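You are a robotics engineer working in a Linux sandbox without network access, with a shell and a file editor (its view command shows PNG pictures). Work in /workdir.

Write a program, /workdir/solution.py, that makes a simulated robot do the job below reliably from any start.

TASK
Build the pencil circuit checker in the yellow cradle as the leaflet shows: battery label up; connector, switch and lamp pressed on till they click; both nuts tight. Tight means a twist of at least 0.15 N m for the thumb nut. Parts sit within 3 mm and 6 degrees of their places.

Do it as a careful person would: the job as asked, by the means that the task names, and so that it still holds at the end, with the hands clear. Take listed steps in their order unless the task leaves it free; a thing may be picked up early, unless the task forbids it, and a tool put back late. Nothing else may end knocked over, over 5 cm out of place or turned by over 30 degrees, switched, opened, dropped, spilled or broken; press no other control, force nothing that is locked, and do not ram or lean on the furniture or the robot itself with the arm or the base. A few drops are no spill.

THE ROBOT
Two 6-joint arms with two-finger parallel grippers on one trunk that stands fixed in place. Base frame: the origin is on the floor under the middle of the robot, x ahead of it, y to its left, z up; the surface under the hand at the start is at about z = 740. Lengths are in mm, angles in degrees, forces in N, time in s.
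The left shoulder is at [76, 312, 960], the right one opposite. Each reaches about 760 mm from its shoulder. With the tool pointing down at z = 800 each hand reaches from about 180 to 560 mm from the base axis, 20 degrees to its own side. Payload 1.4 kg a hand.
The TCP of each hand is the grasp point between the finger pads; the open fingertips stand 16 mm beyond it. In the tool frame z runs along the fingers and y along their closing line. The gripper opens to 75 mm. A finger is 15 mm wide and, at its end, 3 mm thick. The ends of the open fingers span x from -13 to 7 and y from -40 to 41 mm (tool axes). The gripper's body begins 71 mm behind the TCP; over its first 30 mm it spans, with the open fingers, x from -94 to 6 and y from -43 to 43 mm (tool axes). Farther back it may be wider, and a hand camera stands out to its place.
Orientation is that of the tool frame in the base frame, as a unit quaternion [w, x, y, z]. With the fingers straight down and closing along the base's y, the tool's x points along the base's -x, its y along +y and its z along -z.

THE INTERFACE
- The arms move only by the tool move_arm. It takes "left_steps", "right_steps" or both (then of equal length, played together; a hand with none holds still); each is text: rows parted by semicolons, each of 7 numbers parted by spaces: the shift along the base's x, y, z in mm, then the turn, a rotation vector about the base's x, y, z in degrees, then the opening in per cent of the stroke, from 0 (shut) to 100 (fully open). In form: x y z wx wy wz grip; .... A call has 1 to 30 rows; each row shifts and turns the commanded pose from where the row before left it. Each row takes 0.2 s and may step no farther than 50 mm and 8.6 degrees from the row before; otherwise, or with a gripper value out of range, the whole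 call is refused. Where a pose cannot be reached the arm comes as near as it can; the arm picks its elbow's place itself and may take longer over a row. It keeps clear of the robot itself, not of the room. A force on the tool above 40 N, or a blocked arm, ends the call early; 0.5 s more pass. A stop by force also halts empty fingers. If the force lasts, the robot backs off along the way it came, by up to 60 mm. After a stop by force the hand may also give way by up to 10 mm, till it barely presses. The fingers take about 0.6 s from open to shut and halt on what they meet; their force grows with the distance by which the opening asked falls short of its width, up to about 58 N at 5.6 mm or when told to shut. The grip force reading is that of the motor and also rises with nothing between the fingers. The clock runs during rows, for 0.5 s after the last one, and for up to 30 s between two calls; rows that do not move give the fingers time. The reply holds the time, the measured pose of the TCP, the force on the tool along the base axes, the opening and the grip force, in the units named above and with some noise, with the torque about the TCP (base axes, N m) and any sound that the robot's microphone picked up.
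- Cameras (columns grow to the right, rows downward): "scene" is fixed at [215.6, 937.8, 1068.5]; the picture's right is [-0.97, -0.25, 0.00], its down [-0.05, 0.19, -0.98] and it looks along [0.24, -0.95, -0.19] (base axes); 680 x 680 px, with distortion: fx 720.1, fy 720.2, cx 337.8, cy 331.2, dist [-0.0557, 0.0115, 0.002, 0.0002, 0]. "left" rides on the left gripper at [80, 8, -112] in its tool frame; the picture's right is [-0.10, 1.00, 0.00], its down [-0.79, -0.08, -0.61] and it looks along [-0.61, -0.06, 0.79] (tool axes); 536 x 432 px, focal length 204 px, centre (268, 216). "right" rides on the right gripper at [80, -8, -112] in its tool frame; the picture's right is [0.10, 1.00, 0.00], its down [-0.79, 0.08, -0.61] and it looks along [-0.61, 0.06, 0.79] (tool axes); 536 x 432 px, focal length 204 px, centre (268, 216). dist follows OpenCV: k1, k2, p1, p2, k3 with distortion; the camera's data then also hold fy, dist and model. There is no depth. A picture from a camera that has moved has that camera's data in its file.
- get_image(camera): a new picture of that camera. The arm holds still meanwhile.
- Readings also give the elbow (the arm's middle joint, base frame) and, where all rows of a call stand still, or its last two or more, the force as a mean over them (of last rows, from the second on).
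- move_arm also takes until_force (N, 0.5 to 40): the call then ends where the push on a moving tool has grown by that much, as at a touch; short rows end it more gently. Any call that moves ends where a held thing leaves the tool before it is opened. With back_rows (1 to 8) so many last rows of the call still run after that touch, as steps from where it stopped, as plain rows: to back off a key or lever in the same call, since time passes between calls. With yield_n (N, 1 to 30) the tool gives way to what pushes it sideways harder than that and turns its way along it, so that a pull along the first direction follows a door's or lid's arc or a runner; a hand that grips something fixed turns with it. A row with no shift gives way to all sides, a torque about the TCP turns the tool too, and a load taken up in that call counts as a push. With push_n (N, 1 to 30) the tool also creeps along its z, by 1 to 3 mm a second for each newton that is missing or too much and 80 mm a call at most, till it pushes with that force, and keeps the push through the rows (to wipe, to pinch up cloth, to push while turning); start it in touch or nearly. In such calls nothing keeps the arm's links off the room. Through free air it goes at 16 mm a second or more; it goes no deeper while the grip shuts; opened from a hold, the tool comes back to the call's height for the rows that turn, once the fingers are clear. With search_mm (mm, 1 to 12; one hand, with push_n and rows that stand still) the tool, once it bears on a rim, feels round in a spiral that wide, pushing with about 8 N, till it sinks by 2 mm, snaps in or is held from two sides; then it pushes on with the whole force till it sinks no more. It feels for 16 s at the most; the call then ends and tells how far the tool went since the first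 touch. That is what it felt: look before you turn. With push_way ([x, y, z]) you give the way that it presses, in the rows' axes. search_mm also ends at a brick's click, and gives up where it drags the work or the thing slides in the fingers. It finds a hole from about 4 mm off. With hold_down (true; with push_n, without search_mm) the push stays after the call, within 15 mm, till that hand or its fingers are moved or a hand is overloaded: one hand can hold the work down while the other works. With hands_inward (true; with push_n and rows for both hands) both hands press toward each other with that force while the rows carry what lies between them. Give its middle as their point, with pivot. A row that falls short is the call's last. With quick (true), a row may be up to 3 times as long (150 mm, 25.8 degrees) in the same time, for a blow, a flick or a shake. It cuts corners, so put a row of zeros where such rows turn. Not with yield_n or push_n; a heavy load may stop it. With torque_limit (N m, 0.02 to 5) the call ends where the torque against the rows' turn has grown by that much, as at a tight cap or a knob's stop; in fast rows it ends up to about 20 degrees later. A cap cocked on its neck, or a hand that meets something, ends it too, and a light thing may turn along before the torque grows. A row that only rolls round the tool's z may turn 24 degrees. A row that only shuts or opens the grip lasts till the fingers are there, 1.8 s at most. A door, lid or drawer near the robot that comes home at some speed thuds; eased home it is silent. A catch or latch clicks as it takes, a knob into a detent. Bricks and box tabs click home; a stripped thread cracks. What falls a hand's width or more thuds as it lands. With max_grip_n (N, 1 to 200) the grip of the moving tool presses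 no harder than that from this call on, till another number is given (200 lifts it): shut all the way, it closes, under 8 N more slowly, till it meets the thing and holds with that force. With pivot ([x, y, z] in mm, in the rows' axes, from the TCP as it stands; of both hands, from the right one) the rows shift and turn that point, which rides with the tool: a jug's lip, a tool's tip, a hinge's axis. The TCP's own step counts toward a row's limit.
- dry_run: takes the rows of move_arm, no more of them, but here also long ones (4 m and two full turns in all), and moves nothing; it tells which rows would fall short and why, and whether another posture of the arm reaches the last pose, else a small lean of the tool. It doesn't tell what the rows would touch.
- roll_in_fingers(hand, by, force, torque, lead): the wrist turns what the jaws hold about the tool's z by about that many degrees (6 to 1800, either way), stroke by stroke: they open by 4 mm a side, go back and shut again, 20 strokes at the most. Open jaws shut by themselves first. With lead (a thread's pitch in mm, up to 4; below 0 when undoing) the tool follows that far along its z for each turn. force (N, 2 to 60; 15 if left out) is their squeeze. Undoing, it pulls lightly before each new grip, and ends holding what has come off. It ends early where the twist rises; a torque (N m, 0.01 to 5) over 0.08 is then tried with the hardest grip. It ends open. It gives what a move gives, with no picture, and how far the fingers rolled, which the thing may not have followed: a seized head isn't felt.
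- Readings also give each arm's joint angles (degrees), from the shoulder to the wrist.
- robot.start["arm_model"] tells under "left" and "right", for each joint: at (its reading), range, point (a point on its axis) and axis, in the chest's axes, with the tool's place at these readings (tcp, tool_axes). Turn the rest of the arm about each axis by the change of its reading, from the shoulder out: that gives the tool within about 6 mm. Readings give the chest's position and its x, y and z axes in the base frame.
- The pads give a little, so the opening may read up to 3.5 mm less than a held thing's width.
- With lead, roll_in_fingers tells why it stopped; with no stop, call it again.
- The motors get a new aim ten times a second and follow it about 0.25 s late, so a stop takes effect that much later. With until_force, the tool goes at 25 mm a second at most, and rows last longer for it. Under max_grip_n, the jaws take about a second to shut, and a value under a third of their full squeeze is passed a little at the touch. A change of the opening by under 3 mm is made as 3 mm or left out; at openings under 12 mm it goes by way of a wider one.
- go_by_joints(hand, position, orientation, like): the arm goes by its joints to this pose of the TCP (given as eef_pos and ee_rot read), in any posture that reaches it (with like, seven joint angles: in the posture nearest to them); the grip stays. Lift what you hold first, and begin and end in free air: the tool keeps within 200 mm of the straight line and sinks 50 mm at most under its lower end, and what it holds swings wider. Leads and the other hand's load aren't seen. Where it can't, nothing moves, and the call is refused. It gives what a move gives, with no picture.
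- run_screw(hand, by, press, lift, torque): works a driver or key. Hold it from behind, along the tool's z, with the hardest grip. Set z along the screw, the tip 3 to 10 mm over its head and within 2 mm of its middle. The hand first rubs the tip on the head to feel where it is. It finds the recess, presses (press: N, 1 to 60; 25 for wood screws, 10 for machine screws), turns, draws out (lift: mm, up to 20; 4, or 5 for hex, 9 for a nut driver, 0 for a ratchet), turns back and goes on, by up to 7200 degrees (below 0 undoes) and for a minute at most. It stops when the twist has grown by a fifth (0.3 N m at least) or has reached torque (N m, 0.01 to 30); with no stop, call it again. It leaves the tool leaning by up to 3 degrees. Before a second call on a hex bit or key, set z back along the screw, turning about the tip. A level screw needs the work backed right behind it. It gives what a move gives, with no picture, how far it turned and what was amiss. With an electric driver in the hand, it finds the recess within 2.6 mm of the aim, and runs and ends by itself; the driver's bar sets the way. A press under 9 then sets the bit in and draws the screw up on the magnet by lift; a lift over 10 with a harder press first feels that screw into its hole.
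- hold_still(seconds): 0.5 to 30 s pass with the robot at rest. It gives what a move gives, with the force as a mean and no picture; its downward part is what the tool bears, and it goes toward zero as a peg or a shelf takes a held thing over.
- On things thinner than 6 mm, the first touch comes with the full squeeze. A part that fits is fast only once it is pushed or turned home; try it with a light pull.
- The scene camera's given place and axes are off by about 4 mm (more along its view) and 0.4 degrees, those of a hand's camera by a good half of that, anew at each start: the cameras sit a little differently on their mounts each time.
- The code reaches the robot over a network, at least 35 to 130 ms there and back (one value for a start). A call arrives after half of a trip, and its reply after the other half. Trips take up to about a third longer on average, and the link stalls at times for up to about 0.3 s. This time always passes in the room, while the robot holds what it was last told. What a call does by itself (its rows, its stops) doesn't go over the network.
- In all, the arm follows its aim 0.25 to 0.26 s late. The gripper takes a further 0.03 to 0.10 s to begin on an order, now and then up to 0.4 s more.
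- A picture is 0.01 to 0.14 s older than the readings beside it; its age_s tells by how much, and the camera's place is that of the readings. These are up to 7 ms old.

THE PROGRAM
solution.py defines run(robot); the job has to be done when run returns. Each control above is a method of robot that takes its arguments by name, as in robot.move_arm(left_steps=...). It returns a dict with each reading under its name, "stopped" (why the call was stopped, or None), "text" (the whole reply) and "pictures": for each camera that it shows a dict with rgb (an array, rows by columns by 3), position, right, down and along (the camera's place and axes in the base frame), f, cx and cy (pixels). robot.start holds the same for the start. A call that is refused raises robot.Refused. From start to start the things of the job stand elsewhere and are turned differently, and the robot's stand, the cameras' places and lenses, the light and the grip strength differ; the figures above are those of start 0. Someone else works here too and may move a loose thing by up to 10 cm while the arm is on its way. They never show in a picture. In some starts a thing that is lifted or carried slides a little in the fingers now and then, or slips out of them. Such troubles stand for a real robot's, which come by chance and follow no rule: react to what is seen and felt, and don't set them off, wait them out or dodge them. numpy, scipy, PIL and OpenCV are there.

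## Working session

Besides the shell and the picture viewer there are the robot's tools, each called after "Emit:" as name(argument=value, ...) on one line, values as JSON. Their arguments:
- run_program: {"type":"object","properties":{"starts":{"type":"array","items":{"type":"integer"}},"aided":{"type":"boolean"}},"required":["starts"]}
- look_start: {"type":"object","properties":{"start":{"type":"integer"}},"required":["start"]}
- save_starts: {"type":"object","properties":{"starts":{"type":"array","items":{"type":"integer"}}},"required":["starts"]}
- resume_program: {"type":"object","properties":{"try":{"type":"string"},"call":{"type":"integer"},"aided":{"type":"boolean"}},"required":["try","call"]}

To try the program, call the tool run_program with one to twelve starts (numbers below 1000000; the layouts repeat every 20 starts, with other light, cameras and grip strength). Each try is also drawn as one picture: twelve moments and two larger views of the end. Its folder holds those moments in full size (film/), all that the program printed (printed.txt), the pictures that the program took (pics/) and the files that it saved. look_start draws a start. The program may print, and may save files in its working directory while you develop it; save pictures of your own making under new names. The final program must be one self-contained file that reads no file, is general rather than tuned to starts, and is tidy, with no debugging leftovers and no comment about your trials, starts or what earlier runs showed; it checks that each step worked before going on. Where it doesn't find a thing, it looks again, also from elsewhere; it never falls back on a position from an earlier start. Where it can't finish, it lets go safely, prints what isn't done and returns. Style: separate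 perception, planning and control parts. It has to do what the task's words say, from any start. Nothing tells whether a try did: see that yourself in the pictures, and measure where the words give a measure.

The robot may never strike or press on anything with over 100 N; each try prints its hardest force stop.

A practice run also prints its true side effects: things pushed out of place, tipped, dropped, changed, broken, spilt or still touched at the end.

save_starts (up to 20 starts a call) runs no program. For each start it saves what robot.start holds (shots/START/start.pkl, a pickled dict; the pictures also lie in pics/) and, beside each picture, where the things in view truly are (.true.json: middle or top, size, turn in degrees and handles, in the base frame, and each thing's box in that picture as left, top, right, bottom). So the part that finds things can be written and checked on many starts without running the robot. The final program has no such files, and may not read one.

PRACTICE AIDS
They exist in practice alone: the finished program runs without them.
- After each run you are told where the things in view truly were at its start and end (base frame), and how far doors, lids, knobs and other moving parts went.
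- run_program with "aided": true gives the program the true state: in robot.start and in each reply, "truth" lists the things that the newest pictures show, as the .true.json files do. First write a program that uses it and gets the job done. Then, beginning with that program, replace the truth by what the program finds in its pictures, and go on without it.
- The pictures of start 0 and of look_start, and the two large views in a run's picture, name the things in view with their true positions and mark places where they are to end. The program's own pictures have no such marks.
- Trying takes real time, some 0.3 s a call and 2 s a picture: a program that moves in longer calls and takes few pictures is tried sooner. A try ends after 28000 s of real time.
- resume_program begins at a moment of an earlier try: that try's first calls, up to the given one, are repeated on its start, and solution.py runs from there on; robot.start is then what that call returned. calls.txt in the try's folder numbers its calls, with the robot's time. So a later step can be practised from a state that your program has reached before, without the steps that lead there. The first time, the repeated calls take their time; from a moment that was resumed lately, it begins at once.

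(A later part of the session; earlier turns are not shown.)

```bash
cd /workdir && cat src/c_view.py src/d_mat.py
```

```text
# ======================================================================================
# Perception: pictures and model fitting
# ======================================================================================


class View:
    """A picture with the pose of its camera (x right, y down, z along the view)."""

    def __init__(self, picture, camera=None):
        self.rgb = np.asarray(picture["rgb"], np.float32)
        self.focal = picture["f"]
        self.centre = np.array([picture["cx"], picture["cy"]]) - 0.5
        axes = np.c_[picture["right"], picture["down"], picture["along"]]
        self.told = pose(picture["position"], Rotation.from_matrix(axes).as_matrix())
        self.camera = self.told if camera is None else camera
        self.registered = False
        self.screens = []

    @property
    def eye(self):
        return self.camera[:3, 3]

    def colours(self):
        return classify(self.rgb)

    def covered(self):
        """The pixels that the gripper hides."""
        mask = np.zeros(self.rgb.shape[:2], np.uint8)
        for solids, frame in self.screens:
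            for solid in solids:
                cv2.fillConvexPoly(mask, cv2.convexHull(np.int32(self.project(apply(frame, solid.corners)))), 1)
        return cv2.dilate(mask, np.ones((7, 7))) > 0

    def project(self, points):
        local = (points - self.eye) @ self.camera[:3, :3]
        return self.centre + self.focal * local[..., :2] / np.maximum(local[..., 2:], 1.0)

    def local_rays(self, pixels):
        return np.c_[(pixels - self.centre) / self.focal, np.ones(len(pixels))]

    def rays(self, pixels):
        return self.local_rays(pixels) @ self.camera[:3, :3].T

    def on_plane(self, pixels, height):
        rays = self.rays(pixels)
        return self.eye + rays * ((height - self.eye[2]) / np.minimum(rays[:, 2:], -1e-3))

    def inside(self, pixels, margin=3):
        size = np.array(self.rgb.shape[1::-1])
        return np.all((pixels >= margin) & (pixels < size - 1 - margin), axis=-1)


def solids_over(view, bodies, pixels):
    """Of bodies given as (solids, pose), the solids that may show at the pixels, with their bounds."""
    first, last = pixels.min(0, initial=10 ** 6), pixels.max(0, initial=-10 ** 6)
    for solids, frame in bodies:
        outlines = view.project(apply(frame, np.vstack([solid.corners for solid in solids])))
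        starts = np.cumsum([0] + [len(solid.corners) for solid in solids[:-1]])
        lows, highs = np.minimum.reduceat(outlines, starts), np.maximum.reduceat(outlines, starts)
        for index in np.flatnonzero(np.all((lows <= last) & (highs >= first), axis=1)):
            yield solids[index], frame, lows[index], highs[index]


def hidden(view, points, bodies, slack=0.4):
    """Which points lie behind one of the bodies."""
    result = np.zeros(len(points), bool)
    rays = points - view.eye
    limit = 1 - slack / np.linalg.norm(rays, axis=1)
    for solid, frame, _, _ in solids_over(view, bodies, view.project(points)):
        result |= solid.entry(apply(inv(frame), view.eye), np.float32(rays @ frame[:3, :3])) < limit
    return result


def paint(view, bodies, columns, rows):
    """The colours and depths that the bodies would show on a grid of pixels."""
    colours = np.full((len(rows), len(columns)), GREY)
    depths = np.full(colours.shape, np.inf, np.float32)
    pixels = np.dstack(np.meshgrid(columns, rows)).reshape(-1, 2)
    rays = np.float32(view.rays(pixels)).reshape(*colours.shape, 3)
    for solid, frame, low, high in solids_over(view, bodies, pixels):
        window = slice(*np.searchsorted(rows, (low[1], high[1]))), slice(*np.searchsorted(columns, (low[0], high[0])))
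        entry = solid.entry(apply(inv(frame), view.eye), rays[window].reshape(-1, 3) @ np.float32(frame[:3, :3]))
        entry = entry.reshape(depths[window].shape)
        colours[window][entry < depths[window]] = solid.colour
        depths[window] = np.minimum(depths[window], entry)
    return colours, depths


def visible_edges(view, solids, frame, screens, creases=True):
    """Points (model frame) on the edges that show, and their normals in the picture."""
    eye = apply(inv(frame), view.eye)
    seen = [solid.edges_seen(eye, creases) for solid in solids]
    points = np.vstack([solid.points[s] for solid, s in zip(solids, seen)])
    ways = np.vstack([solid.ways[s] for solid, s in zip(solids, seen)])
    keep = view.inside(view.project(apply(frame, points)))
    points, ways = points[keep], ways[keep]
    world = apply(frame, points)
    across = unit(np.cross(ways @ frame[:3, :3].T, world - view.eye))
    keep = ~hidden(view, world, [(solids, frame)])
    for side in (-1.2, 1.2):
        keep &= ~hidden(view, world + side * across, screens, slack=4.0)
    points, ways, world = points[keep], ways[keep], world[keep]
    along = unit(view.project(apply(frame, points + ways)) - view.project(world))
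    return points, np.c_[-along[:, 1], along[:, 0]]


def nearest_edges(view, pixels, normals, reach):
    """Offset along each normal to the likeliest colour step, and the strength of that step."""
    offsets = np.arange(-reach - 1, reach + 1.01, 0.5)
    profile = 0
    for slide in (-1, 0, 1):
        where = (pixels + slide * normals[:, ::-1] * (1, -1))[:, None] + offsets[:, None] * normals[:, None]
        profile = profile + cv2.remap(view.rgb, where.astype(np.float32), None, cv2.INTER_CUBIC,
                                      borderMode=cv2.BORDER_REPLICATE) / 3
    step = np.linalg.norm(profile[:, 2:] - profile[:, :-2], axis=2)
    before, here, after = step[:, :-2], step[:, 1:-1], step[:, 2:]
    offsets = offsets[2:-2]
    merit = np.sqrt(here) * ((here >= before) & (here > after)) * np.exp(-0.7 * (offsets / reach) ** 2)
    best = np.arange(len(pixels)), merit.argmax(1)
    curve = np.minimum(before[best] - 2 * here[best] + after[best], -1e-6)
    fine = np.clip(0.25 * (before[best] - after[best]) / curve, -0.25, 0.25)
    return offsets[best[1]] + fine, here[best] * (merit[best] > 0)


def edge_misses(view, points, normals, reach):
    """For model edge points: pixels moved per mm, pixels to the edge seen, and how far to trust that."""
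    pixels = view.project(points)
    misses, strength = nearest_edges(view, pixels, normals, reach)
    slopes = ((view.project(points[:, None] + 0.1 * np.eye(3)) - pixels[:, None]) * normals[:, None]).sum(2) / 0.1
    return slopes, misses, strength ** 2 / (strength ** 2 + 10 ** 2) / (1 + (misses / (0.4 * reach)) ** 2) ** 2


def fit_edges(sights, solids, frame, freedom, reaches=(4, 3, 2, 1.5, 1.5), expected=None):
    """Refines a pose on the edges in (view, screens) sights.

    freedom holds, as columns, the steps by which the pose may plausibly differ from the expected
    one.  Returns the pose and the share of its edges that the pictures bear out.
    """
    expected = frame if expected is None else expected
    support = 0.0
    for reach in reaches:
        normal = np.eye(freedom.shape[1])
        pull = np.linalg.pinv(freedom) @ step_between(frame, expected)
        trust = []
        for view, screens in sights:
            points, normals = visible_edges(view, solids, frame, screens)
            if len(points):
                arms = points @ frame[:3, :3].T
                slopes, misses, weights = edge_misses(view, arms + frame[:3, 3], normals, reach)
                slopes = np.c_[slopes, np.radians(np.cross(arms, slopes))] @ freedom
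                normal += slopes.T @ (slopes * weights[:, None])
                pull += slopes.T @ (weights * misses)
                trust.extend(weights)
        frame = moved(frame, freedom @ np.linalg.solve(normal, pull))
        support = np.sum(trust) / (len(trust) + 5)
    return frame, support


def classify(rgb):
    """The colour class of each pixel."""
    smooth = cv2.GaussianBlur(rgb, (0, 0), 0.7)
    hue, saturation, value = cv2.split(cv2.cvtColor(smooth, cv2.COLOR_RGB2HSV))
    vivid = saturation * value > 14
    glint = (hue > 44) & (hue < 70) & (saturation > 0.3) & (value > 170)
    rules = [(BLUE, vivid & (hue > 195) & (hue < 260) & (saturation > 0.33)),
             (GREEN, vivid & (hue > 130) & (hue < 195) & (saturation > 0.22) & (value > 45)),
             (RED, vivid & ((hue < 16) | (hue > 335)) & (saturation > 0.36)),
             (YELLOW, vivid & (hue < 130) & (saturation > 0.58) | glint),
             (WOOD, vivid & (hue < 100) & (saturation > 0.25)),
             (BLACK, value < 70),
             (GREY, value < 118)]
    return np.select([rule for _, rule in rules], [colour for colour, _ in rules], WHITE).astype(np.uint8)


# ======================================================================================
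# Perception: where the camera is over the mat, and where the fingers are before it
# ======================================================================================


class GridLines:
    """The pixels of a picture that lie on the lines printed on the mat."""

    def __init__(self, view):
        self.view = view
        green = cv2.morphologyEx(np.uint8(view.colours == GREEN), cv2.MORPH_CLOSE, np.ones((3, 3)))
        self.mat = cv2.erode(green, np.ones((7, 7)), borderType=cv2.BORDER_CONSTANT, borderValue=0) > 0
        self.shade = np.log(view.rgb @ np.float32([0.4, 0.45, 0.15]) + 8)
        smooth = cv2.GaussianBlur(self.shade, (0, 0), 0.8)
        gy, gx = np.gradient(smooth)
        xx, yy, xy = (cv2.Sobel(smooth, -1, *order) / 4 for order in ((2, 0), (0, 2), (1, 1)))
        spread = np.hypot((xx - yy) / 2, xy)
        bend = (xx + yy) / 2 - spread
        angle = 0.5 * np.arctan2(-2 * xy, yy - xx)
        crest = -(gx * np.cos(angle) + gy * np.sin(angle)) / np.minimum(bend, -1e-6)
        on_line = self.mat & (np.abs(crest) < 0.6) & (bend < -0.02) & (spread > -0.3 * bend)
        across = np.c_[np.cos(angle[on_line]), np.sin(angle[on_line])]
        self.rays = view.local_rays(np.argwhere(on_line)[:, ::-1] + crest[on_line, None] * across)
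        self.planes = np.cross(self.rays, np.c_[-across[:, 1], across[:, 0], np.zeros(len(across))])

    def locate(self, guess, leeway):
        """The camera pose that puts the lines on the grid, and the share of them that agree."""
        planes, rays = self.planes @ guess[:3, :3].T, self.rays @ guess[:3, :3].T
        axis = (np.abs(planes[:, 1]) > np.abs(planes[:, 0])).astype(int)
        ground = rays[:, :2] / np.maximum(-rays[:, 2:], 0.05)
        out = np.linalg.norm(ground, axis=1)
        apart = np.linalg.norm(ground - np.median(ground[out <= np.quantile(out, 0.6)], 0), axis=1)
        seed = np.argsort(apart)[:2500:3]
        camera = self._search(guess, leeway, self.rays[seed], axis[seed])
        return self._refine(camera, axis, apart / apart[seed].max())

    @staticmethod
    def _search(guess, leeway, rays, axis):
        """Tries tilts, headings and heights for the one at which the lines are most periodic."""
        heights = guess[2, 3] * (1 + 0.02 * np.arange(-3 - 3 * leeway, 4 + 3 * leeway))
        yaws = np.radians(np.arange(-3 - 3 * leeway, 4 + 3 * leeway))
        ways = np.c_[np.cos(yaws), -np.sin(yaws)], np.c_[np.sin(yaws), np.cos(yaws)]
        best, camera = -1.0, None
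        for tilt in itertools.product(2.5 * np.arange(-leeway, leeway + 1), repeat=2):
            turn = rot((*tilt, 0)) @ guess[:3, :3]
            turned_rays = rays @ turn.T
            ground = turned_rays[:, :2] / -turned_rays[:, 2:] * (2 * np.pi / GRID_PITCH)
            phases = [np.float32(heights[:, None, None] * (ways[k] @ ground[axis == k].T)) for k in (0, 1)]
            waves = np.dstack([np.cos(phase).sum(-1) + 1j * np.sin(phase).sum(-1) for phase in phases])
            score = np.abs(waves).sum(-1)
            i, j = np.unravel_index(score.argmax(), score.shape)
            if score[i, j] > best:
                place = -np.angle(waves[i, j]) * GRID_PITCH / (2 * np.pi)
                place = guess[:2, 3] + wrap(place - guess[:2, 3], GRID_PITCH)
                best, camera = score[i, j], pose((*place, heights[i]), rot((0, 0, np.degrees(yaws[j]))) @ turn)
        return camera

    def _refine(self, camera, axis, apart):
        """Least squares over a region that grows from the middle outward."""
        each = np.arange(len(axis)), axis
        for radius, scale in ((1, 3), (1, 1.5), (1.4, 1.5), (2, 1), (3, 0.8), (5, 0.6), (9, 0.5), (9, 0.4), (9, 0.4)):
            rays = self.rays @ camera[:3, :3].T
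            depth = camera[2, 3] / np.maximum(-rays[:, 2], 1e-3)
            gradient = np.eye(3)[axis]
            gradient[:, 2] = rays[each] * depth / camera[2, 3]
            pixel = np.abs(depth) * np.linalg.norm((gradient @ camera[:3, :3])[:, :2], axis=1) / self.view.focal
            miss = wrap(camera[axis, 3] + rays[each] * depth, GRID_PITCH) / pixel
            slopes = np.c_[gradient, np.radians(np.cross(rays * depth[:, None], gradient))] / pixel[:, None]
            weight = (apart <= radius) * (pixel < 2.5) / (1 + (miss / scale) ** 2) ** 2
            normal = slopes.T @ (slopes * weight[:, None]) + 1e-3 * np.eye(6)
            camera = moved(camera, -np.linalg.solve(normal, slopes.T @ (weight * miss)))
        return camera, (weight > 0.3).sum() / max((weight > 0).sum(), 1)

    def count_off(self, camera, guess):
        """Shifts the camera by whole squares so that the heavy lines fall where they are printed."""
        share = np.float32(self.mat)
        mean = cv2.GaussianBlur(self.shade * share, (0, 0), 4) / np.maximum(cv2.GaussianBlur(share, (0, 0), 4), 1e-3)
        contrast = (self.shade - mean)[self.mat]
        rays = self.view.local_rays(np.argwhere(self.mat)[:, ::-1]) @ camera[:3, :3].T
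        depth = camera[2, 3] / np.maximum(-rays[:, 2], 1e-3)
        camera = camera.copy()
        for axis in (0, 1):
            lines = (camera[axis, 3] + rays[:, axis] * depth - HEAVY_LINE_AT[axis]) / GRID_PITCH
            on_line = (depth < 350) & (np.abs(wrap(lines, 1.0)) < 0.08)
            number = np.round(lines[on_line]).astype(int) % 5
            brightness = np.bincount(number, contrast[on_line], 5) / (np.bincount(number, minlength=5) + 20)
            place = camera[axis, 3] - GRID_PITCH * brightness.argmax()
            camera[axis, 3] = guess[axis, 3] + wrap(place - guess[axis, 3], 5 * GRID_PITCH)
        return camera


def register(view):
    """Replaces the view's guessed camera pose by the one that the mat shows, if it can."""
    lines = GridLines(view)
    if len(lines.rays) < 500:
        return
    for leeway in (0, 1, 3):
        camera, agreement = lines.locate(view.camera, leeway)
        if agreement > 0.5:
            view.camera, view.registered = lines.count_off(camera, view.camera), True
            return


def sight_cradle(view, level):
    """The middle of the largest yellow patch on the mat and its size in pixels."""
    yellow = cv2.morphologyEx(np.uint8(view.colours == YELLOW), cv2.MORPH_CLOSE, np.ones((3, 3)))
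    count, labels, stats, _ = cv2.connectedComponentsWithStats(yellow)
    for label in 1 + np.argsort(-stats[1:, cv2.CC_STAT_AREA])[:8]:
        patch = labels == label
        around = cv2.dilate(np.uint8(patch), np.ones((15, 15))) > patch
        places = view.on_plane(np.argwhere(patch)[:, ::-1], level + CRADLE_MIDDLE[2])
        if np.mean(view.colours[around] == GREEN) > 0.2 and 15 < norm(places.std(0)) < 90:
            return np.median(places, 0), patch.sum()
    return None, 0


def nominal_mount(side):
    """The pose of a hand's camera in its tool frame, as drawn."""
    sign = 1 if side == "left" else -1
    return pose((79.5, 7.8 * sign, -112.3), rot((0, 0, 90 + 5.58 * sign)) @ rot((-37.72, 0, 0)))


def measure_mount(shots, mount):
    """Corrects the camera's place on the hand by the fingers' outline in (picture, opening) shots."""
    outlines = []
    for picture, opening in shots:
        view = View(picture, mount)
        for solids, frame in gripper_bodies(pose(), opening)[:2]:
            points, normals = visible_edges(view, solids[:4], frame, [], creases=False)
            trusted = (points[:, 0] > 0) | (points[:, 2] > -29)
            outlines.append((view, apply(frame, points[trusted]), normals[trusted]))
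    across = np.arange(-7, 7.1, 0.7)
    shifts = np.array(list(itertools.product(across, across, range(-6, 7, 3)))) @ mount[:3, :3].T
    score = np.zeros(len(shifts))
    for view, points, normals in outlines:
        shade = cv2.GaussianBlur(np.log(view.rgb.mean(2) + 20), (0, 0), 1)
        slope = np.dstack([cv2.Sobel(shade, -1, 1, 0), cv2.Sobel(shade, -1, 0, 1)])
        pixels = np.round(view.project(points + shifts[:, None])).astype(int)
        score += np.sqrt(np.abs((slope[pixels[..., 1], pixels[..., 0]] * normals).sum(-1))).sum(1)
    shift = shifts[score.argmax()]
    for reach in (3, 2, 1.5, 1.5):
        normal, pull = 0.1 * np.eye(3), np.zeros(3)
        for view, points, normals in outlines:
            slopes, misses, weights = edge_misses(view, points + shift, normals, reach)
            normal += slopes.T @ (slopes * weights[:, None])
            pull += slopes.T @ (weights * misses)
        shift = shift + np.linalg.solve(normal, pull)
    return shifted(mount, -shift)
```

```bash
cd /workdir && cat src/e_find.py src/e_world.py src/f_arm.py
```

```text
# ======================================================================================
# Perception: finding the parts
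# ======================================================================================

# How often, in per cent, a surface of each colour (rows) is classed as each colour (columns).
# Grey surfaces are bare metal, holes and whatever else may look like anything.
CONFUSION = np.array([[92, 4, 1, 0.3, 0.3, 0.3, 1, 1],
                      [12, 66, 2, 2, 0.5, 0.5, 1, 16],
                      [4, 4, 71, 1, 0.3, 0.3, 2, 17],
                      [1, 3, 3, 86, 0.3, 0.3, 6, 1],
                      [4, 3, 0.5, 0.3, 91, 0.3, 0.3, 0.5],
                      [3, 4, 1, 1, 0.3, 82, 8, 0.5],
                      [7, 6, 4, 0.5, 0.3, 2, 75, 5],
                      [12.5] * 8])
LIKELIHOOD = np.log(np.float32(CONFUSION))
CONTRAST = (CONFUSION[:, None] / 100 * (LIKELIHOOD[:, None] - LIKELIHOOD)).sum(2)

SLIDING = np.diag([3.0, 3, 0, 0, 0, 12])[:, [0, 1, 5]]
TUMBLING = np.diag([3.0, 3, 3, 12, 12, 12])


def pixel_grid(view, thing, most):
    """At most about so many pixels, as columns and rows, over where a thing would show."""
    outline = view.project(apply(thing.frame, thing.kind.corners))
    low, high = np.clip([outline.min(0), outline.max(0) + 1], 0, view.rgb.shape[1::-1]).astype(int)
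    stride = int(np.sqrt(np.prod(high - low) / most)) + 1
    return np.arange(low[0], high[0], stride), np.arange(low[1], high[1], stride), stride


def weigh(thing, views, bodies):
    """How much likelier the views are with the thing among the bodies, and how much if it were there."""
    gain = due = 0.0
    for view in views:
        columns, rows, stride = pixel_grid(view, thing, 120 * thing.kind.radius)
        if len(columns) and len(rows):
            colours, depths = paint(view, [thing.body], columns, rows)
            others, behind = paint(view, bodies, columns, rows)
            shown = (depths < behind + 1) & ~view.covered[np.ix_(rows, columns)]
            seen = view.colours[np.ix_(rows, columns)]
            gain += stride ** 2 * (LIKELIHOOD[colours, seen] - LIKELIHOOD[others, seen])[shown].sum()
            due += stride ** 2 * CONTRAST[colours, others][shown].sum()
    return gain, due


def patches(view, mask, level, size):
    """The patches of a mask that may be a thing of that radius, as points at that level."""
    count, labels = cv2.connectedComponents(cv2.dilate(np.uint8(mask), np.ones((5, 5))))
    pixels = np.argwhere(mask)[:, ::-1]
    for label in range(1, count):
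        points = view.on_plane(pixels[labels[mask] == label], level)
        middle = points.mean(0)
        area = len(points) * ((middle - view.eye) @ view.camera[:3, 2] / view.focal) ** 2
        if len(points) > 12 and 2 * size < area < 120 * size and np.all(np.abs(middle[:2]) < MAT_HALF + 110):
            yield points


def pencil_poses(points, level):
    """Poses of a pencil along the straightest run of the points, flush with either end of it."""
    angles = np.radians(np.arange(180))
    offsets = points[:, :2] @ [np.cos(angles), np.sin(angles)]
    on_line = max((np.abs(offsets - offset) < 4.5 for offset in offsets[::len(points) // 12]),
                  key=lambda near: near.sum(0).max())
    points = points[on_line[:, on_line.sum(0).argmax()]]
    middle = points.mean(0)
    way = np.linalg.svd(points - middle, full_matrices=False)[2][0]
    first, last = np.quantile((points - middle) @ way, (0.005, 0.995))
    if last - first < 45:
        return []
    return [PENCIL.resting(middle + along * way, rot((0, 0, np.degrees(np.arctan2(way[1], way[0])) + flip)), level)
            for along in (first + 83, last - 83) for flip in (0, 180)]


def lying_poses(kind, view, points, level):
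    """The poses in which a thing at rest would show its telltale colour at the points."""
    if kind is PENCIL:
        return pencil_poses(points, level)
    pixel = view.project(points).mean(0, keepdims=True)
    floors = {support_level(points.mean(0) * scale) + level for scale in (0.92, 1.12)}
    frames = [kind.resting((0, 0), turn, floor) for turn in kind.lies for floor in floors]
    marks = [apply(frame, kind.mark) for frame in frames]
    return [shifted(frame, view.on_plane(pixel, mark[2])[0] - mark) for frame, mark in zip(frames, marks)]


def guess_things(view, kinds, bodies, levels):
    """For each patch of colour that the bodies leave unexplained, a rating and what it might be."""
    height, width = view.colours.shape
    expected, behind = paint(view, bodies, np.arange(width), np.arange(height))
    gains = (LIKELIHOOD[:, view.colours] - LIKELIHOOD[expected, view.colours]) * ~view.covered
    gains = np.ascontiguousarray(np.pad(gains, ((0, 0), (0, 40), (0, 40))))

    def slide(thing):
        columns, rows, stride = pixel_grid(view, thing, 50 * thing.kind.radius)
        colours, depths = paint(view, [thing.body], columns, rows)
        row, column = np.nonzero(depths < behind[np.ix_(rows, columns)] + 15)
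        cells = np.ravel_multi_index((colours[row, column], rows[row], columns[column]), gains.shape)
        shift = np.zeros(2, int)
        for steps in (range(-9, 10, 3), range(-2, 3)):
            shifts = shift + np.array(list(itertools.product(steps, steps)))
            gain = gains.take(cells[:, None] + shifts @ (1, gains.shape[2]), mode="wrap").sum(0)
            shift = shifts[gain.argmax()]
        place = view.on_plane(view.project(thing.place)[None] + shift, thing.place[2])[0]
        return gain.max() * stride ** 2, Thing(thing.kind, pose(place, thing.frame[:3, :3]))

    guesses = []
    for kind in kinds:
        known = cv2.dilate(np.uint8((expected == kind.telltale) | (expected == GREY)), np.ones((3, 3))) > 0
        mask = np.uint8((view.colours == kind.telltale) & ~known & ~view.covered)
        mask = cv2.morphologyEx(mask, cv2.MORPH_OPEN, np.ones((3, 3))) > 0
        for level in sorted({*levels, PENCIL_REST_LEVEL} if kind is PENCIL else levels):
            for points in patches(view, mask, level + (4 if kind is PENCIL else 8), kind.radius):
                tried = [slide(Thing(kind, frame)) for frame in lying_poses(kind, view, points, level)]
                tried.sort(key=lambda guess: -guess[0])
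                if tried and tried[0][0] > 60:
                    guesses.append((tried[0][0], [thing for gain, thing in tried[:10] if gain > 0.85 * tried[0][0]]))
    return guesses


def best_views(thing, views, most):
    """The nearest of the views in which the gripper leaves most of the thing to be seen."""
    def worth(view):
        pixels = view.project(apply(thing.frame, thing.kind.solids[0].points[::5]))
        column, row = pixels[view.inside(pixels)].astype(int).T
        return (np.sum(~view.covered[row, column]) / len(pixels)) ** 2 / norm(thing.place - view.eye)

    return sorted(filter(worth, views), key=worth)[-most:]


def refine(thing, views, bodies, freedom=SLIDING, **options):
    """The thing fitted to the edges in the views, and the share of its edges that they bear out."""
    sights = [(view, view.screens + bodies) for view in views]
    frame, support = fit_edges(sights, thing.kind.solids, thing.frame, freedom, **options)
    return Thing(thing.kind, frame), support


def find_things(views, kinds, bodies, levels=(0.0,)):
    """The things of these kinds that the views show beside the bodies, with their merit, best first."""
    guesses = [guess for view in views for guess in guess_things(view, kinds, bodies, levels)]
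    guesses = [things for _, things in sorted(guesses, key=lambda guess: -guess[0])]
    found = []
    while guesses:
        leader = guesses[0][0]
        known, sights = bodies + [thing.body for _, thing in found], best_views(leader, views, 3)
        gain, due = weigh(leader, sights, known)
        if gain < 0.2 * due + 30:
            del guesses[0]
            continue
        rivals = [thing for things in guesses for thing in things
                  if thing.kind.telltale == leader.kind.telltale and norm(things[0].place - leader.place) < 24]
        guesses = [things for things in guesses if things[0] not in rivals]
        rivals.sort(key=lambda thing: -weigh(thing, sights, known)[0])
        fits = [refine(thing, sights[-2:], known) for thing in rivals[:5]]
        fits = [(thing, support, *weigh(thing, sights, known)) for thing, support in fits]
        thing, support, gain, due = max(fits, key=lambda fit: fit[2] * (1 + fit[1]))
        astray = np.clip((np.abs(thing.place[:2]) - MAT_HALF).max() / 150, 0, 0.3)
        if gain > 0.5 * (due + 100):
            found.append((min(gain / (due + 100), 1.0) + support - astray, thing))
    return sorted(found, key=lambda entry: -entry[0])


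class Bench:
    """What is known to be where."""

    def __init__(self):
        self.base = pose()
        self.cradle = pose()
        self.loose, self.fitted, self.rests = [], [], []

    def things(self, without=None):
        return [thing.body for thing in self.loose + self.fitted + self.rests if thing is not without]

    def scenery(self, without=None):
        """What a camera may see."""
        return [(CRADLE.solids, self.cradle), (JIG + BOARD, pose()), (TABLE + TORSO, self.base)] + self.things(without)

    def obstacles(self, without=None):
        """What stands above the mat."""
        return [(CRADLE.solids, self.cradle), (JIG + KEEP_OUT, pose()), (TORSO, self.base)] + self.things(without)

    def missing(self):
        """The kinds of which a part has not been found."""
        known = [thing.kind for thing in self.loose + self.fitted]
        return [kind for kind, count in KIT.items() if known.count(kind) < count]

    def forget_vanished(self, views):
        for thing in list(self.loose):
            gain, due = weigh(thing, views, self.scenery(thing))
            if due > 250 and gain < 0.2 * due:
                self.loose.remove(thing)

    def discover(self, views, least_merit, levels=(0.0,)):
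        """Adds the missing parts that the views show."""
        for merit, thing in find_things(views, self.missing(), self.scenery(), levels):
            note('   found', thing.kind.name, '%.2f' % merit, thing.place, thing.frame[2, :3], '%.0f' % yaw_of(thing.frame))  #D
            if merit > least_merit and thing.kind in self.missing():
                self.loose.append(thing)

    def discover_rests(self, views):
        found = find_things(views, [PENCIL_REST, PLUG_REST], self.scenery())
        self.rests += [thing for _, thing in found if support_level(thing.place) == 0]

# ======================================================================================
# Planning: the arm's kinematics, calibrated as it goes
# ======================================================================================


class Kinematics:
    """The arm as its motors tell it, in the base frame."""

    def __init__(self, start, side):
        model = {key: np.array(value, float) for key, value in start["arm_model"][side].items()}
        moving = np.linalg.norm(model["axis"], axis=1) > 0.5
        self.limits = model["range"][moving]
        self.points, self.axes = model["point"][moving] + start["chest position"], unit(model["axis"][moving])
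        self.home = pose(model["tcp"] + start["chest position"], model["tool_axes"].T)
        self.home, self.points, self.axes = self.chain(-model["at"][moving])
        self.axes, self.home[:3, :3] = self.axes.round(), self.home[:3, :3].round()
        self.points[:, 1] = self.points[0, 1]
        self.points[4:] = self.points[5, 0], self.points[0, 1], self.points[4, 2]
        self.wrist = apply(inv(self.home), self.points[5])
        upper, fore = np.diff(self.points[1:4], axis=0)
        self.stretched = np.degrees(np.arctan2(upper[0], upper[2]) - np.arctan2(fore[0], fore[2]))

    def chain(self, angles):
        """The tool's pose, with a point on each joint's axis and the axes."""
        frame, points, axes = np.eye(4), [], []
        for point, axis, angle in zip(self.points, self.axes, angles):
            points.append(apply(frame, point))
            axes.append(frame[:3, :3] @ axis)
            turn = rot(axis * angle)
            frame = frame @ pose(point - turn @ point, turn)
        return frame @ self.home, np.array(points), np.array(axes)

    def solve(self, tool):
        """The joint angles for one tool pose or an array of them."""
        wrist = tool[..., :3, :3] @ self.wrist + tool[..., :3, 3] - self.points[0]
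        heading = np.arctan2(wrist[..., 1], wrist[..., 0])
        x, y, up = np.moveaxis(tool[..., :3, :3] @ self.home[:3, :3].T, (-2, -1), (0, 1))
        ahead, across = np.cos(heading) * x + np.sin(heading) * y, np.cos(heading) * y - np.sin(heading) * x
        sense = self.axes[4, 0]
        pitch, roll = np.arctan2(sense * ahead[1], sense * up[1]), np.arctan2(sense * across[0], -sense * across[2])
        foot, upper, fore, short = (complex(link[2], link[0]) for link in np.diff(self.points[:5], axis=0))
        span = wrist[..., 2] + 1j * np.hypot(wrist[..., 0], wrist[..., 1]) - foot - short * np.exp(1j * pitch)
        bend = np.arccos(np.clip((abs(span) ** 2 - abs(upper) ** 2 - abs(fore) ** 2) / (2 * abs(upper * fore)), -1, 1))
        elbow = bend + np.radians(self.stretched)
        shoulder = np.angle(span / (upper + fore * np.exp(1j * elbow)))
        return wrap(np.degrees(np.stack([heading * self.axes[0, 2], shoulder, elbow, pitch - shoulder - elbow,
                                         np.arccos(np.clip(across[1], -1, 1)), roll], axis=-1)))

    def spare(self, angles):
        """The degrees left before a joint's limit or the arm's full stretch."""
        to_limits = np.minimum(angles - self.limits[:, 0], self.limits[:, 1] - angles).min(-1)
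        return np.minimum(to_limits, (angles[..., 2] - self.stretched - 20) / 2)


class Calibration:
    """A Kalman filter for how the tool's true pose on the mat follows from the joint readings."""

    BASE, TOOL, OFFSET, SAG, PLAY = (slice(6 * i, 6 * i + 6) for i in range(5))
    SPREAD = np.r_[40, 40, 6, 1, 1, 1.5, 1, 1, 1, 0.5, 0.5, 0.5, [2.5] * 6, [0.8] * 6, [0.18] * 6]

    def __init__(self, kinematics, base):
        self.kinematics, self.origin = kinematics, base
        self.state, self.variance = np.zeros(30), np.diag(self.SPREAD ** 2)

    @property
    def base(self):
        return self.origin @ pose(*np.split(self.state[self.BASE], 2))

    @property
    def tip(self):
        return pose(*np.split(self.state[self.TOOL], 2))

    def _load(self, angles):
        """The moment of the arm's weight about each joint, on a scale of about one."""
        _, points, axes = self.kinematics.chain(angles)
        masses = np.triu(np.tile([0, 0, 1.0, 0.6, 0, 1.0], (6, 1)), 1)
        levers = masses @ points - masses.sum(1)[:, None] * points
        return (levers[:, 0] * axes[:, 1] - levers[:, 1] * axes[:, 0]) / 500

    def _errors(self, angles):
        return self.state[self.OFFSET] + self.state[self.PLAY] + self.state[self.SAG] * self._load(angles)

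    def true_pose(self, angles):
        return self.base @ self.kinematics.chain(angles + self._errors(angles))[0] @ self.tip

    def solve(self, tool):
        """The joint readings at which the tool truly has that pose."""
        angles = self.kinematics.solve(inv(self.base) @ tool @ inv(self.tip))
        return angles - self._errors(angles - self._errors(angles))

    def spare(self, tools):
        angles = self.kinematics.solve(inv(self.base) @ tools @ inv(self.tip))
        return np.minimum(self.kinematics.spare(angles), self.kinematics.spare(angles - self.state[self.OFFSET]))

    def stir(self, travel):
        """Forgets the play of the joints as far as they have turned."""
        keep = np.ones(30)
        keep[self.PLAY] = np.exp(-0.05 - np.abs(travel) / 2)
        self.state *= keep
        self.variance = self.variance * np.outer(keep, keep) + np.diag((1 - keep ** 2) * self.SPREAD ** 2)

    def learn(self, angles, seen):
        base, tool = self.base, self.true_pose(angles)
        _, points, axes = self.kinematics.chain(angles + self._errors(angles))

        def turning(about, through):
            return np.c_[np.radians(np.cross(about, tool[:3, 3] - through)), about].T

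        def freed(frame):
            return np.c_[np.r_[frame[:3, :3], np.zeros((3, 3))], turning(frame[:3, :3].T, frame[:3, 3])]

        joints = turning(axes @ base[:3, :3].T, apply(base, points))
        slopes = np.c_[freed(base), freed(tool), joints, joints * self._load(angles), joints]
        noise = np.diag(np.repeat([0.15, 0.08], 3) ** 2)
        gain = self.variance @ slopes.T @ np.linalg.inv(slopes @ self.variance @ slopes.T + noise)
        self.state += gain @ step_between(tool, seen)
        kept = np.eye(30) - gain @ slopes
        self.variance = kept @ self.variance @ kept.T + gain @ noise @ gain.T
```

```bash
cd /workdir && cat src/g_plan.py src/h_hand.py
```

```text
# ======================================================================================
# Planning: which hand takes a part, how, and where to
# ======================================================================================

Grip = collections.namedtuple("Grip", "tool width cost")    # tool: the tool's pose in the part's frame
Transfer = collections.namedtuple("Transfer", "hand grip opening source destination final")

RELEASE_GAP = 5.0
REGRIP_COST = 25.0
PENCIL_ROOM = [box((55, 122), (-34, 34), (0, 30), WOOD, spacing=3)]


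@functools.cache
def grips_for(kind):
    grips = []
    for axis, sign, handle in itertools.product(kind.jaws, (1, -1), kind.handles):
        if axis == 0 and handle:
            continue
        jaw, extent = np.eye(3)[axis], kind.corners[:, axis]
        middle = jaw * (extent.min() + extent.max()) / 2 + (handle, 0, 0)
        for angle, depth in itertools.product(np.arange(0, 360, 7.5), (3, 1.5, 0, -2)):
            along = rot(jaw * angle) @ np.roll(jaw, 1)
            turn = np.c_[np.cross(sign * jaw, along), sign * jaw, along]
            grips.append(Grip(pose(middle + (depth - FINGER_TIP) * along, turn), np.ptp(extent),
                              0.45 * (3 - depth) ** 2 + 0.1 * abs(handle)))
    return grips


def bounds_of(bodies):
    pieces = [(solid, frame) for solids, frame in bodies for solid in solids]
    corners = [apply(frame, solid.corners) for solid, frame in pieces]
    return pieces, np.array([points.min(0) for points in corners]), np.array([points.max(0) for points in corners])


class Obstacles:
    def __init__(self, bodies):
        self.pieces, self.lows, self.highs = bounds_of(bodies)

    def clearance(self, bodies, enough):
        """The least distance of the bodies from the obstacles, up to what is enough."""
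        pieces, lows, highs = bounds_of(bodies)
        gaps = np.maximum(lows[:, None] - self.highs, self.lows - highs[:, None]).max(2)
        for i, j in np.argwhere(gaps < enough):
            if gaps[i, j] < enough and enough > 0:
                (solid, frame), (other, other_frame) = pieces[i], self.pieces[j]
                between = inv(other_frame) @ frame
                gap = min(other.distance(apply(between, solid.points)).min(),
                          solid.distance(apply(inv(between), other.points)).min())
                enough = min(enough, max(gap, gaps[i, j]))
        return enough

    def gripper_clearance(self, tool, opening):
        """The room that the fingertips have; the rest of the gripper counts as 4 mm larger."""
        *fingers, palm = gripper_bodies(tool, opening)
        room = self.clearance([(solids[2:], frame) for solids, frame in fingers] + [palm, (CAMERA_BODY, tool)], 9) - 4
        return self.clearance([(solids[:2], frame) for solids, frame in fingers], room)

    def crowding(self, tool, *openings):
        """A cost for how close the gripper comes to the obstacles; inf if it touches them."""
        room = min(self.gripper_clearance(tool, opening) for opening in openings)
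        return 16 / (room + 1) - 16 / 6 if room > 0.2 else np.inf


class Planner:
    def __init__(self, hands, bench):
        self.hands, self.bench = hands, bench

    def awkwardness(self, tools, floors):
        """For each hand, how awkward it is to have the tool at these poses; inf where it cannot be."""
        costs = np.full((len(self.hands), *tools.shape[:-2]), np.inf, np.float32)
        free = tools[..., 2, 2] < -0.55
        margins = 1.2 + 0.06 * np.linalg.norm(GRIPPER_CORNERS[:, ::2] - (0, FINGER_TIP), axis=1) - 0.36
        lowest = (tools[free][:, 2, :3] @ GRIPPER_CORNERS.T - margins).min(1) + tools[free][:, 2, 3]
        free[free] = lowest > np.broadcast_to(floors, free.shape)[free]
        tools = tools[free]
        lifted = pose((0, 0, 45)) @ tools
        lean = np.degrees(np.arccos(np.minimum(-tools[:, 2, 2], 1)))
        for hand, cost in zip(self.hands, costs):
            spare = np.minimum(hand.spare(tools), hand.spare(lifted))
            away = np.linalg.norm(tools[:, :2, 3] - hand.shoulder[:2], axis=1)
            cost[free] = np.where(spare > 3, 40 / np.maximum(spare, 1) + lean / 10 + (lean / 18) ** 2 + away / 150, np.inf)
        return costs

    def holds(self, kind, frames):
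        """The awkwardness of each hand's each grip on a part at each of these poses: [pose, hand, grip]."""
        tools = np.array([grip.tool for grip in grips_for(kind)])
        return np.array([self.awkwardness(frame @ tools, support_level(frame[:3, 3])) for frame in frames])

    def misgiving(self, hand, tool, place):
        """A cost for a pose from which the robot's body hides the place, or which has failed before."""
        sightline = np.linspace(*apply(inv(self.bench.base), [(tool @ hand.mount)[:3, 3], place]), 12)
        blind = any(solid.distance(sightline).min() < 12 for solid in TORSO)
        return 20 * blind + 8 * sum(norm(step_between(tool, failed)) < 20 for failed in hand.failures)

    def choose(self, thing, destinations, costs, final):
        """The best transfer that touches nothing, given the costs at the destinations."""
        grips, sources = grips_for(thing.kind), [thing.frame @ twin for twin in thing.kind.twins]
        picks = self.holds(thing.kind, sources) + [grip.cost for grip in grips]
        beside_board = [(BOARD, pose())] if support_level(thing.place) < 0 else []
        obstacles = Obstacles(self.bench.obstacles(thing) + beside_board)
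        frames = sources + list(destinations)

        @functools.cache
        def crowding(index, grip, gap):
            return obstacles.crowding(frames[index] @ grips[grip].tool, grips[grip].width + gap)

        options = [(picks[source, hand, grip] + costs[end, hand, grip], source, len(sources) + end, hand, grip)
                   for source, hand, grip in np.argwhere(np.isfinite(picks + costs.min(0)))
                   for end in np.argsort(costs[:, hand, grip])[:12]]
        best, least = None, np.inf
        for cost, source, end, side, grip in sorted(options):
            if cost >= least - 0.2:
                break
            hand, tool, width = self.hands[side], grips[grip].tool, grips[grip].width
            if np.isinf(crowding(source, grip, 0)):
                continue
            cost += max(crowding(end, grip, 0), crowding(end, grip, RELEASE_GAP - 2))
            extra, gap = min((max(crowding(source, grip, 0), crowding(source, grip, gap)) + (13 - gap) / 2, gap)
                             for gap in (13, 9, 5))
            cost += extra + sum(self.misgiving(hand, frames[i] @ tool, frames[i][:3, 3]) for i in (source, end))
            if cost < least - 0.2:
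                best, least = Transfer(hand, grips[grip], width + gap, frames[source], frames[end], final), cost
        note('  plan', thing.kind.name, final, '%.1f' % least, best and (best.hand.side, 'open %.0f/%.0f' % (best.opening, best.grip.width), best.grip.tool[:3, 3], 'pick z,x', (best.source @ best.grip.tool)[:3, 2], (best.source @ best.grip.tool)[:3, 0], 'put', best.destination[:3, 3], best.destination[2, :3], (best.destination @ best.grip.tool)[:3, 2], (best.destination @ best.grip.tool)[:3, 0]))  #D
        return best

    def goal_costs(self, step):
        """The awkwardness of each grip at its worst over the step's movement."""
        return np.array([self.holds(step.kind, way).max(0) for way in step.ways()])

    def straight_in(self, thing, step):
        return self.choose(thing, [way[0] for way in step.ways()], self.goal_costs(step), True)

    def free_places(self, thing):
        """A few open places on the mat, near the thing if that may be."""
        places = np.array(list(itertools.product(range(-110, 111, 20), range(-290, 291, 20))), float)
        _, lows, highs = bounds_of(self.bench.obstacles(thing) + [(PENCIL_ROOM, self.bench.cradle)])
        outside = np.maximum(lows[:, :2] - places[:, None], places[:, None] - highs[:, :2]).clip(0)
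        room = np.linalg.norm(outside, axis=2).min(1) - min(thing.kind.radius, 40)
        reach = np.min([np.linalg.norm(places - hand.shoulder[:2], axis=1) for hand in self.hands], axis=0)
        merit = np.minimum(room, 45) - 0.04 * np.linalg.norm(places - thing.place[:2], axis=1) - 0.1 * abs(reach - 380)
        for _ in range(3):
            place = places[merit.argmax()]
            merit[np.linalg.norm(places - place, axis=1) < 70] = -np.inf
            yield place

    def stations(self, thing):
        """Poses in which the thing could be laid down, each with the poses from which it would settle there."""
        kind, stations = thing.kind, []
        leans = [rot(angle * way) for way in np.eye(3) for angle in (-22.5, -15, 15, 22.5)]
        is_plug = kind in (SWITCH, LAMP)
        for place, turn in itertools.product(self.free_places(thing), kind.lies):
            if not (is_plug and turn[2, 2] > 0.9):
                turns = [turn] + [turn @ lean for lean in leans if not is_plug and (turn @ lean)[2] @ turn[2] < 0.99]
                stations.append([kind.resting(place, leaning, 0.0) for leaning in turns])
        for rest in self.bench.rests:
            if is_plug and rest.kind is PLUG_REST:
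                slot = raised(rest.frame, PLUG_REST_LEVEL)
                frames = [slot @ pose(turn=lean) @ pose((0, 0, 12)) for lean in [np.eye(3)] + leans[:8]]
                stations.append([raised(frame, PLUG_REST_LEVEL - apply(frame, kind.solids[0].corners)[:, 2].min())
                                 for frame in frames])
        others = Obstacles([body for body in self.bench.obstacles(thing) if body[0] is not PLUG_REST.solids])
        return [frames for frames in stations if others.clearance([(kind.solids[:1], frames[0])], 5) >= 5]

    def by_way_of_mat(self, thing, step):
        """A transfer to where the thing can be taken anew, in as few stages as may be."""
        kind, stations = thing.kind, self.stations(thing)
        picks = np.array([self.holds(kind, [frames[0] @ twin for twin in kind.twins]).min(0) for frames in stations])
        picks += [grip.cost for grip in grips_for(kind)]
        destinations = [frame for frames in stations for frame in frames]
        station = np.repeat(np.arange(len(stations)), [len(frames) for frames in stations])
        leans = np.array([kind.angle_between(frame, frames[0]) for frames in stations for frame in frames])
        puts = self.holds(kind, destinations) + np.float32(leans[:, None, None] / 3)
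        onward, goals, obstacles = self.goal_costs(step), step.ways(), Obstacles(self.bench.obstacles(thing))
        for way, side, index in np.argwhere(np.isfinite(onward)):
            goal, grip = goals[way][0], grips_for(kind)[index]
            onward[way, side, index] += (obstacles.crowding(goal @ grip.tool, grip.width + RELEASE_GAP - 2)
                                         + self.misgiving(self.hands[side], goal @ grip.tool, goal[:3, 3]))
        onward = onward.min(0)
        for _ in range(3):
            costs = puts + (picks + onward).min((1, 2))[station, None, None] + REGRIP_COST
            onward = np.minimum(onward, costs.min(0))
        return self.choose(thing, destinations, costs, False)

    def vantage(self, place, distance, swing=0, hands=None):
        """A hand and a pose from which it sees a place beside its fingers, or None."""
        obstacles, options = Obstacles(self.bench.obstacles()), []
        for hand, turn, pitch in itertools.product(hands or self.hands, range(-90, 91, 15), range(-20, 41, 10)):
            outward = place - hand.shoulder
            tool = pointing_down((0, 0, 0), np.degrees(np.arctan2(outward[1], outward[0])) / 2 + turn, pitch)
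            tool = shifted(tool, place - apply(tool, hand.mount[:3, 3] + distance * np.array([-0.3, 0, 0.954])))
            if hand.spare(tool) > 4 and tool[2, 3] > 60:
                options.append((abs(turn - swing) + abs(pitch - 10) + norm(outward[:2]) / 4, hand, tool))
        for _, hand, tool in sorted(options, key=lambda option: option[0]):
            bodies = gripper_bodies(tool, FULL_OPENING) + [(CAMERA_BODY, tool)]
            if obstacles.clearance(bodies, 15) >= 15 and not self.misgiving(hand, tool, place):
                return hand, tool
        return None

    def strokes(self, nut):
        """The hand, the grip and the headings, from first to last, for the longest easy stroke on a nut."""
        obstacles = Obstacles(self.bench.obstacles(nut))
        yaws, options = np.arange(200, -201, -5), []
        for pitch in range(0, 46, 5):
            grip = pointing_down((0, 0, 0), 0, pitch) @ pose((0, 0, 3 - pitch / 20 - FINGER_TIP))
            tools = np.array([pose(nut.place, (0, 0, yaw)) @ grip for yaw in yaws])
            clear = np.array([obstacles.gripper_clearance(tool, 32) > 1.5 for tool in tools])
            for hand in self.hands:
                good = np.r_[False, clear & (hand.spare(tools) > 4) & (hand.spare(pose((0, 0, 25)) @ tools) > 2), False]
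                for first, last in np.flatnonzero(np.diff(good)).reshape(-1, 2):
                    excess = max(0, last - first - 19) // 2 if pitch else 0
                    options.append((last - first - 2 * excess - pitch / 8, hand, grip, yaws[first + excess:last - excess]))
        return max(options, key=lambda option: option[0])[1:] if options else None


# ======================================================================================
# Control: one hand
# ======================================================================================

TRAVEL_LEVEL = 58.0
JOINT_STIFFNESS = np.radians([150, 350, 300, 20, 14, 10]) * 1000     # N mm per degree
JOINT_SLACK = np.array([0.6, 0.3, 0.3, 1.0, 1.0, 1.0])               # what takes up play and friction
STILL = np.zeros(6)


class Trouble(Exception):
    """A step did not go as it should."""


class Hand:
    """Moves one arm in terms of the true pose of its tool, which it keeps track of.

    tool: the true pose.  reading: the pose that the motors tell, in the base frame.
    aim: the reading that the arm would settle at if nothing held it back.
    held: the thing in the fingers, in the tool's frame.
    """

    def __init__(self, robot, side):
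        self.robot, self.side = robot, side
        self.kinematics = Kinematics(robot.start, side)
        self.calibration = Calibration(self.kinematics, pose((0, 0, TABLE_LEVEL - TABLE_IN_BASE)))
        self.mount = nominal_mount(side)
        self.angles = np.zeros(6)
        self.held, self.touching, self.parked = None, False, False
        self.failures, self.heard = [], ""
        self._read(robot.start)
        self.aim, self.asked_opening = self.reading, self.opening

    def _read(self, reply):
        self.reply = reply
        self.opening = reply[self.side + "_gripper_width"]
        self.force = np.array(reply.get(self.side + "_mean force", reply[self.side + "_ft_force"]))
        self.torque = np.array(reply[self.side + "_ft_torque"])
        turn = Rotation.from_quat(np.roll(reply[self.side + "_ee_rot"], -1)).as_matrix()
        self._follow_reading(pose(reply[self.side + "_eef_pos"], turn))

    def _follow_reading(self, reading):
        angles = self.kinematics.solve(reading)
        self.calibration.stir(angles - self.angles)
        self.reading, self.angles, self.tool = reading, angles, self.calibration.true_pose(angles)

    @property
    def shoulder(self):
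        return apply(self.calibration.base, self.kinematics.points[0])

    def spare(self, tools):
        return self.calibration.spare(tools)

    def photograph(self):
        return self.robot.get_image(camera=self.side)["pictures"][self.side]

    def look(self):
        """A view from the hand's camera, which also tells where the tool truly is."""
        view = View(self.photograph())
        self._follow_reading(view.told @ inv(nominal_mount(self.side)))
        view.camera = self.tool @ self.mount
        register(view)
        if view.registered:
            self.tool = view.camera @ inv(self.mount)
            if not self.touching:
                self.calibration.learn(self.angles, self.tool)
        view.screens = gripper_bodies(self.tool, self.opening)
        return view

    def send(self, steps, openings=None, touching=False, **options):
        """Runs rows of steps in the base frame and returns why they were stopped, if they were."""
        openings = np.broadcast_to(self.asked_opening if openings is None else openings, len(steps))
        rows = [" ".join(f"{value:.3f}" for value in (*step, np.clip(opening / FULL_OPENING, 0, 1) * 100))
                for step, opening in zip(steps, openings)]
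        for first in range(0, len(rows), 30):
            self._read(self.robot.move_arm(**{self.side + "_steps": "; ".join(rows[first:first + 30])}, **options))
            self.heard += self.reply["text"]
            if self.reply["stopped"]:
                break
        self.asked_opening, self.touching = openings[-1], touching
        self.aim = functools.reduce(moved, steps, self.aim) if touching and not self.reply["stopped"] else self.reading
        return self.reply["stopped"]

    def steps_through(self, postures, pace, turn=8.4):
        """The rows that lead through sets of joint angles."""
        readings = [self.aim] + [self.kinematics.chain(angles)[0] for angles in postures]
        steps = []
        for before, after in zip(readings, readings[1:]):
            step = step_between(before, after)
            count = int(max(norm(step[:3]) / pace, norm(step[3:]) / turn)) + 1
            steps += [step / count] * count
        return steps

    def move(self, *tools, opening=None, pace=8.0, **options):
        return self.send(self.steps_through(map(self.calibration.solve, tools), pace) + [STILL], opening, **options)

    def approach(self, target):
        """Comes down to a pose near by, each joint from the same side as ever, so that it lands alike."""
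        angles = self.calibration.solve(target)
        above = self.calibration.solve(raised(target, 5)) - angles
        back = np.where(above < -0.02, -1, 1) * np.maximum(np.abs(above), JOINT_SLACK)
        return self.send(self.steps_through([angles + share * back for share in (1, 1, 0.6, 0.3, 0.1, 0, 0)], 12.0))

    def travel(self, target, opening=None):
        """Goes up, across and down to a pose, and sets the opening once it is up."""
        swing = self.calibration.solve(target) - self.angles
        way = target[:3, 3] - self.tool[:3, 3]
        outline = np.vstack([GRIPPER_CORNERS, corners_of([self.held.body] if self.held else gripper_bodies(pose(), 75))])
        count = int(max(norm(way) / 30, np.abs(swing).max() / 5.5)) + 2
        path = []
        for share in (1 - np.cos(np.linspace(0, np.pi, count))) / 2:
            turn = self.calibration.true_pose(self.angles + share * swing)[:3, :3]
            waypoint = pose(self.tool[:3, 3] + share * way, turn)
            path.append(raised(waypoint, max(0.0, TRAVEL_LEVEL - apply(waypoint, outline)[:, 2].min())))
        rise = path[0][2, 3] - self.tool[2, 3]
        ascent = [raised(self.tool, height) for height in (2, 6, 14, 26, 40) if height < rise] + path[:int(rise > 10)]
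        descent = path[-1:] * int(path[-1][2, 3] > target[2, 3] + 5) + [target, target]
        steps = self.steps_through(map(self.calibration.solve, ascent + path + descent), pace=48.0)
        openings = np.full(len(steps), self.asked_opening if opening is None else opening)
        openings[:len(ascent)] = self.asked_opening
        self.parked = False
        return self.send(steps, openings)

    def park(self):
        if not self.parked:
            self.travel(self.calibration.base @ pointing_down((260, 430 if self.side == "left" else -430, 960)))
            self.parked = True

    def set_opening(self, opening, pace=FULL_OPENING, **options):
        count = max(1, int(abs(opening - self.asked_opening) / pace))
        openings = np.r_[np.linspace(self.asked_opening, opening, count + 1)[1:], opening]
        self.send([STILL] * (count + 1), openings, self.touching, **options)

    def lean(self, target, force):
        """Winds up the soft joints so that the tool, held at a pose, pushes with a force."""
        angles = self.calibration.solve(target)
        reading, points, axes = self.kinematics.chain(angles)
        tips = apply(reading, (0, 0, FINGER_TIP - 3))
        windup = np.cross(axes, tips - points) @ force / JOINT_STIFFNESS
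        return self.send(self.steps_through([angles + windup], 5.0) + [STILL] * 2, touching=True)
```

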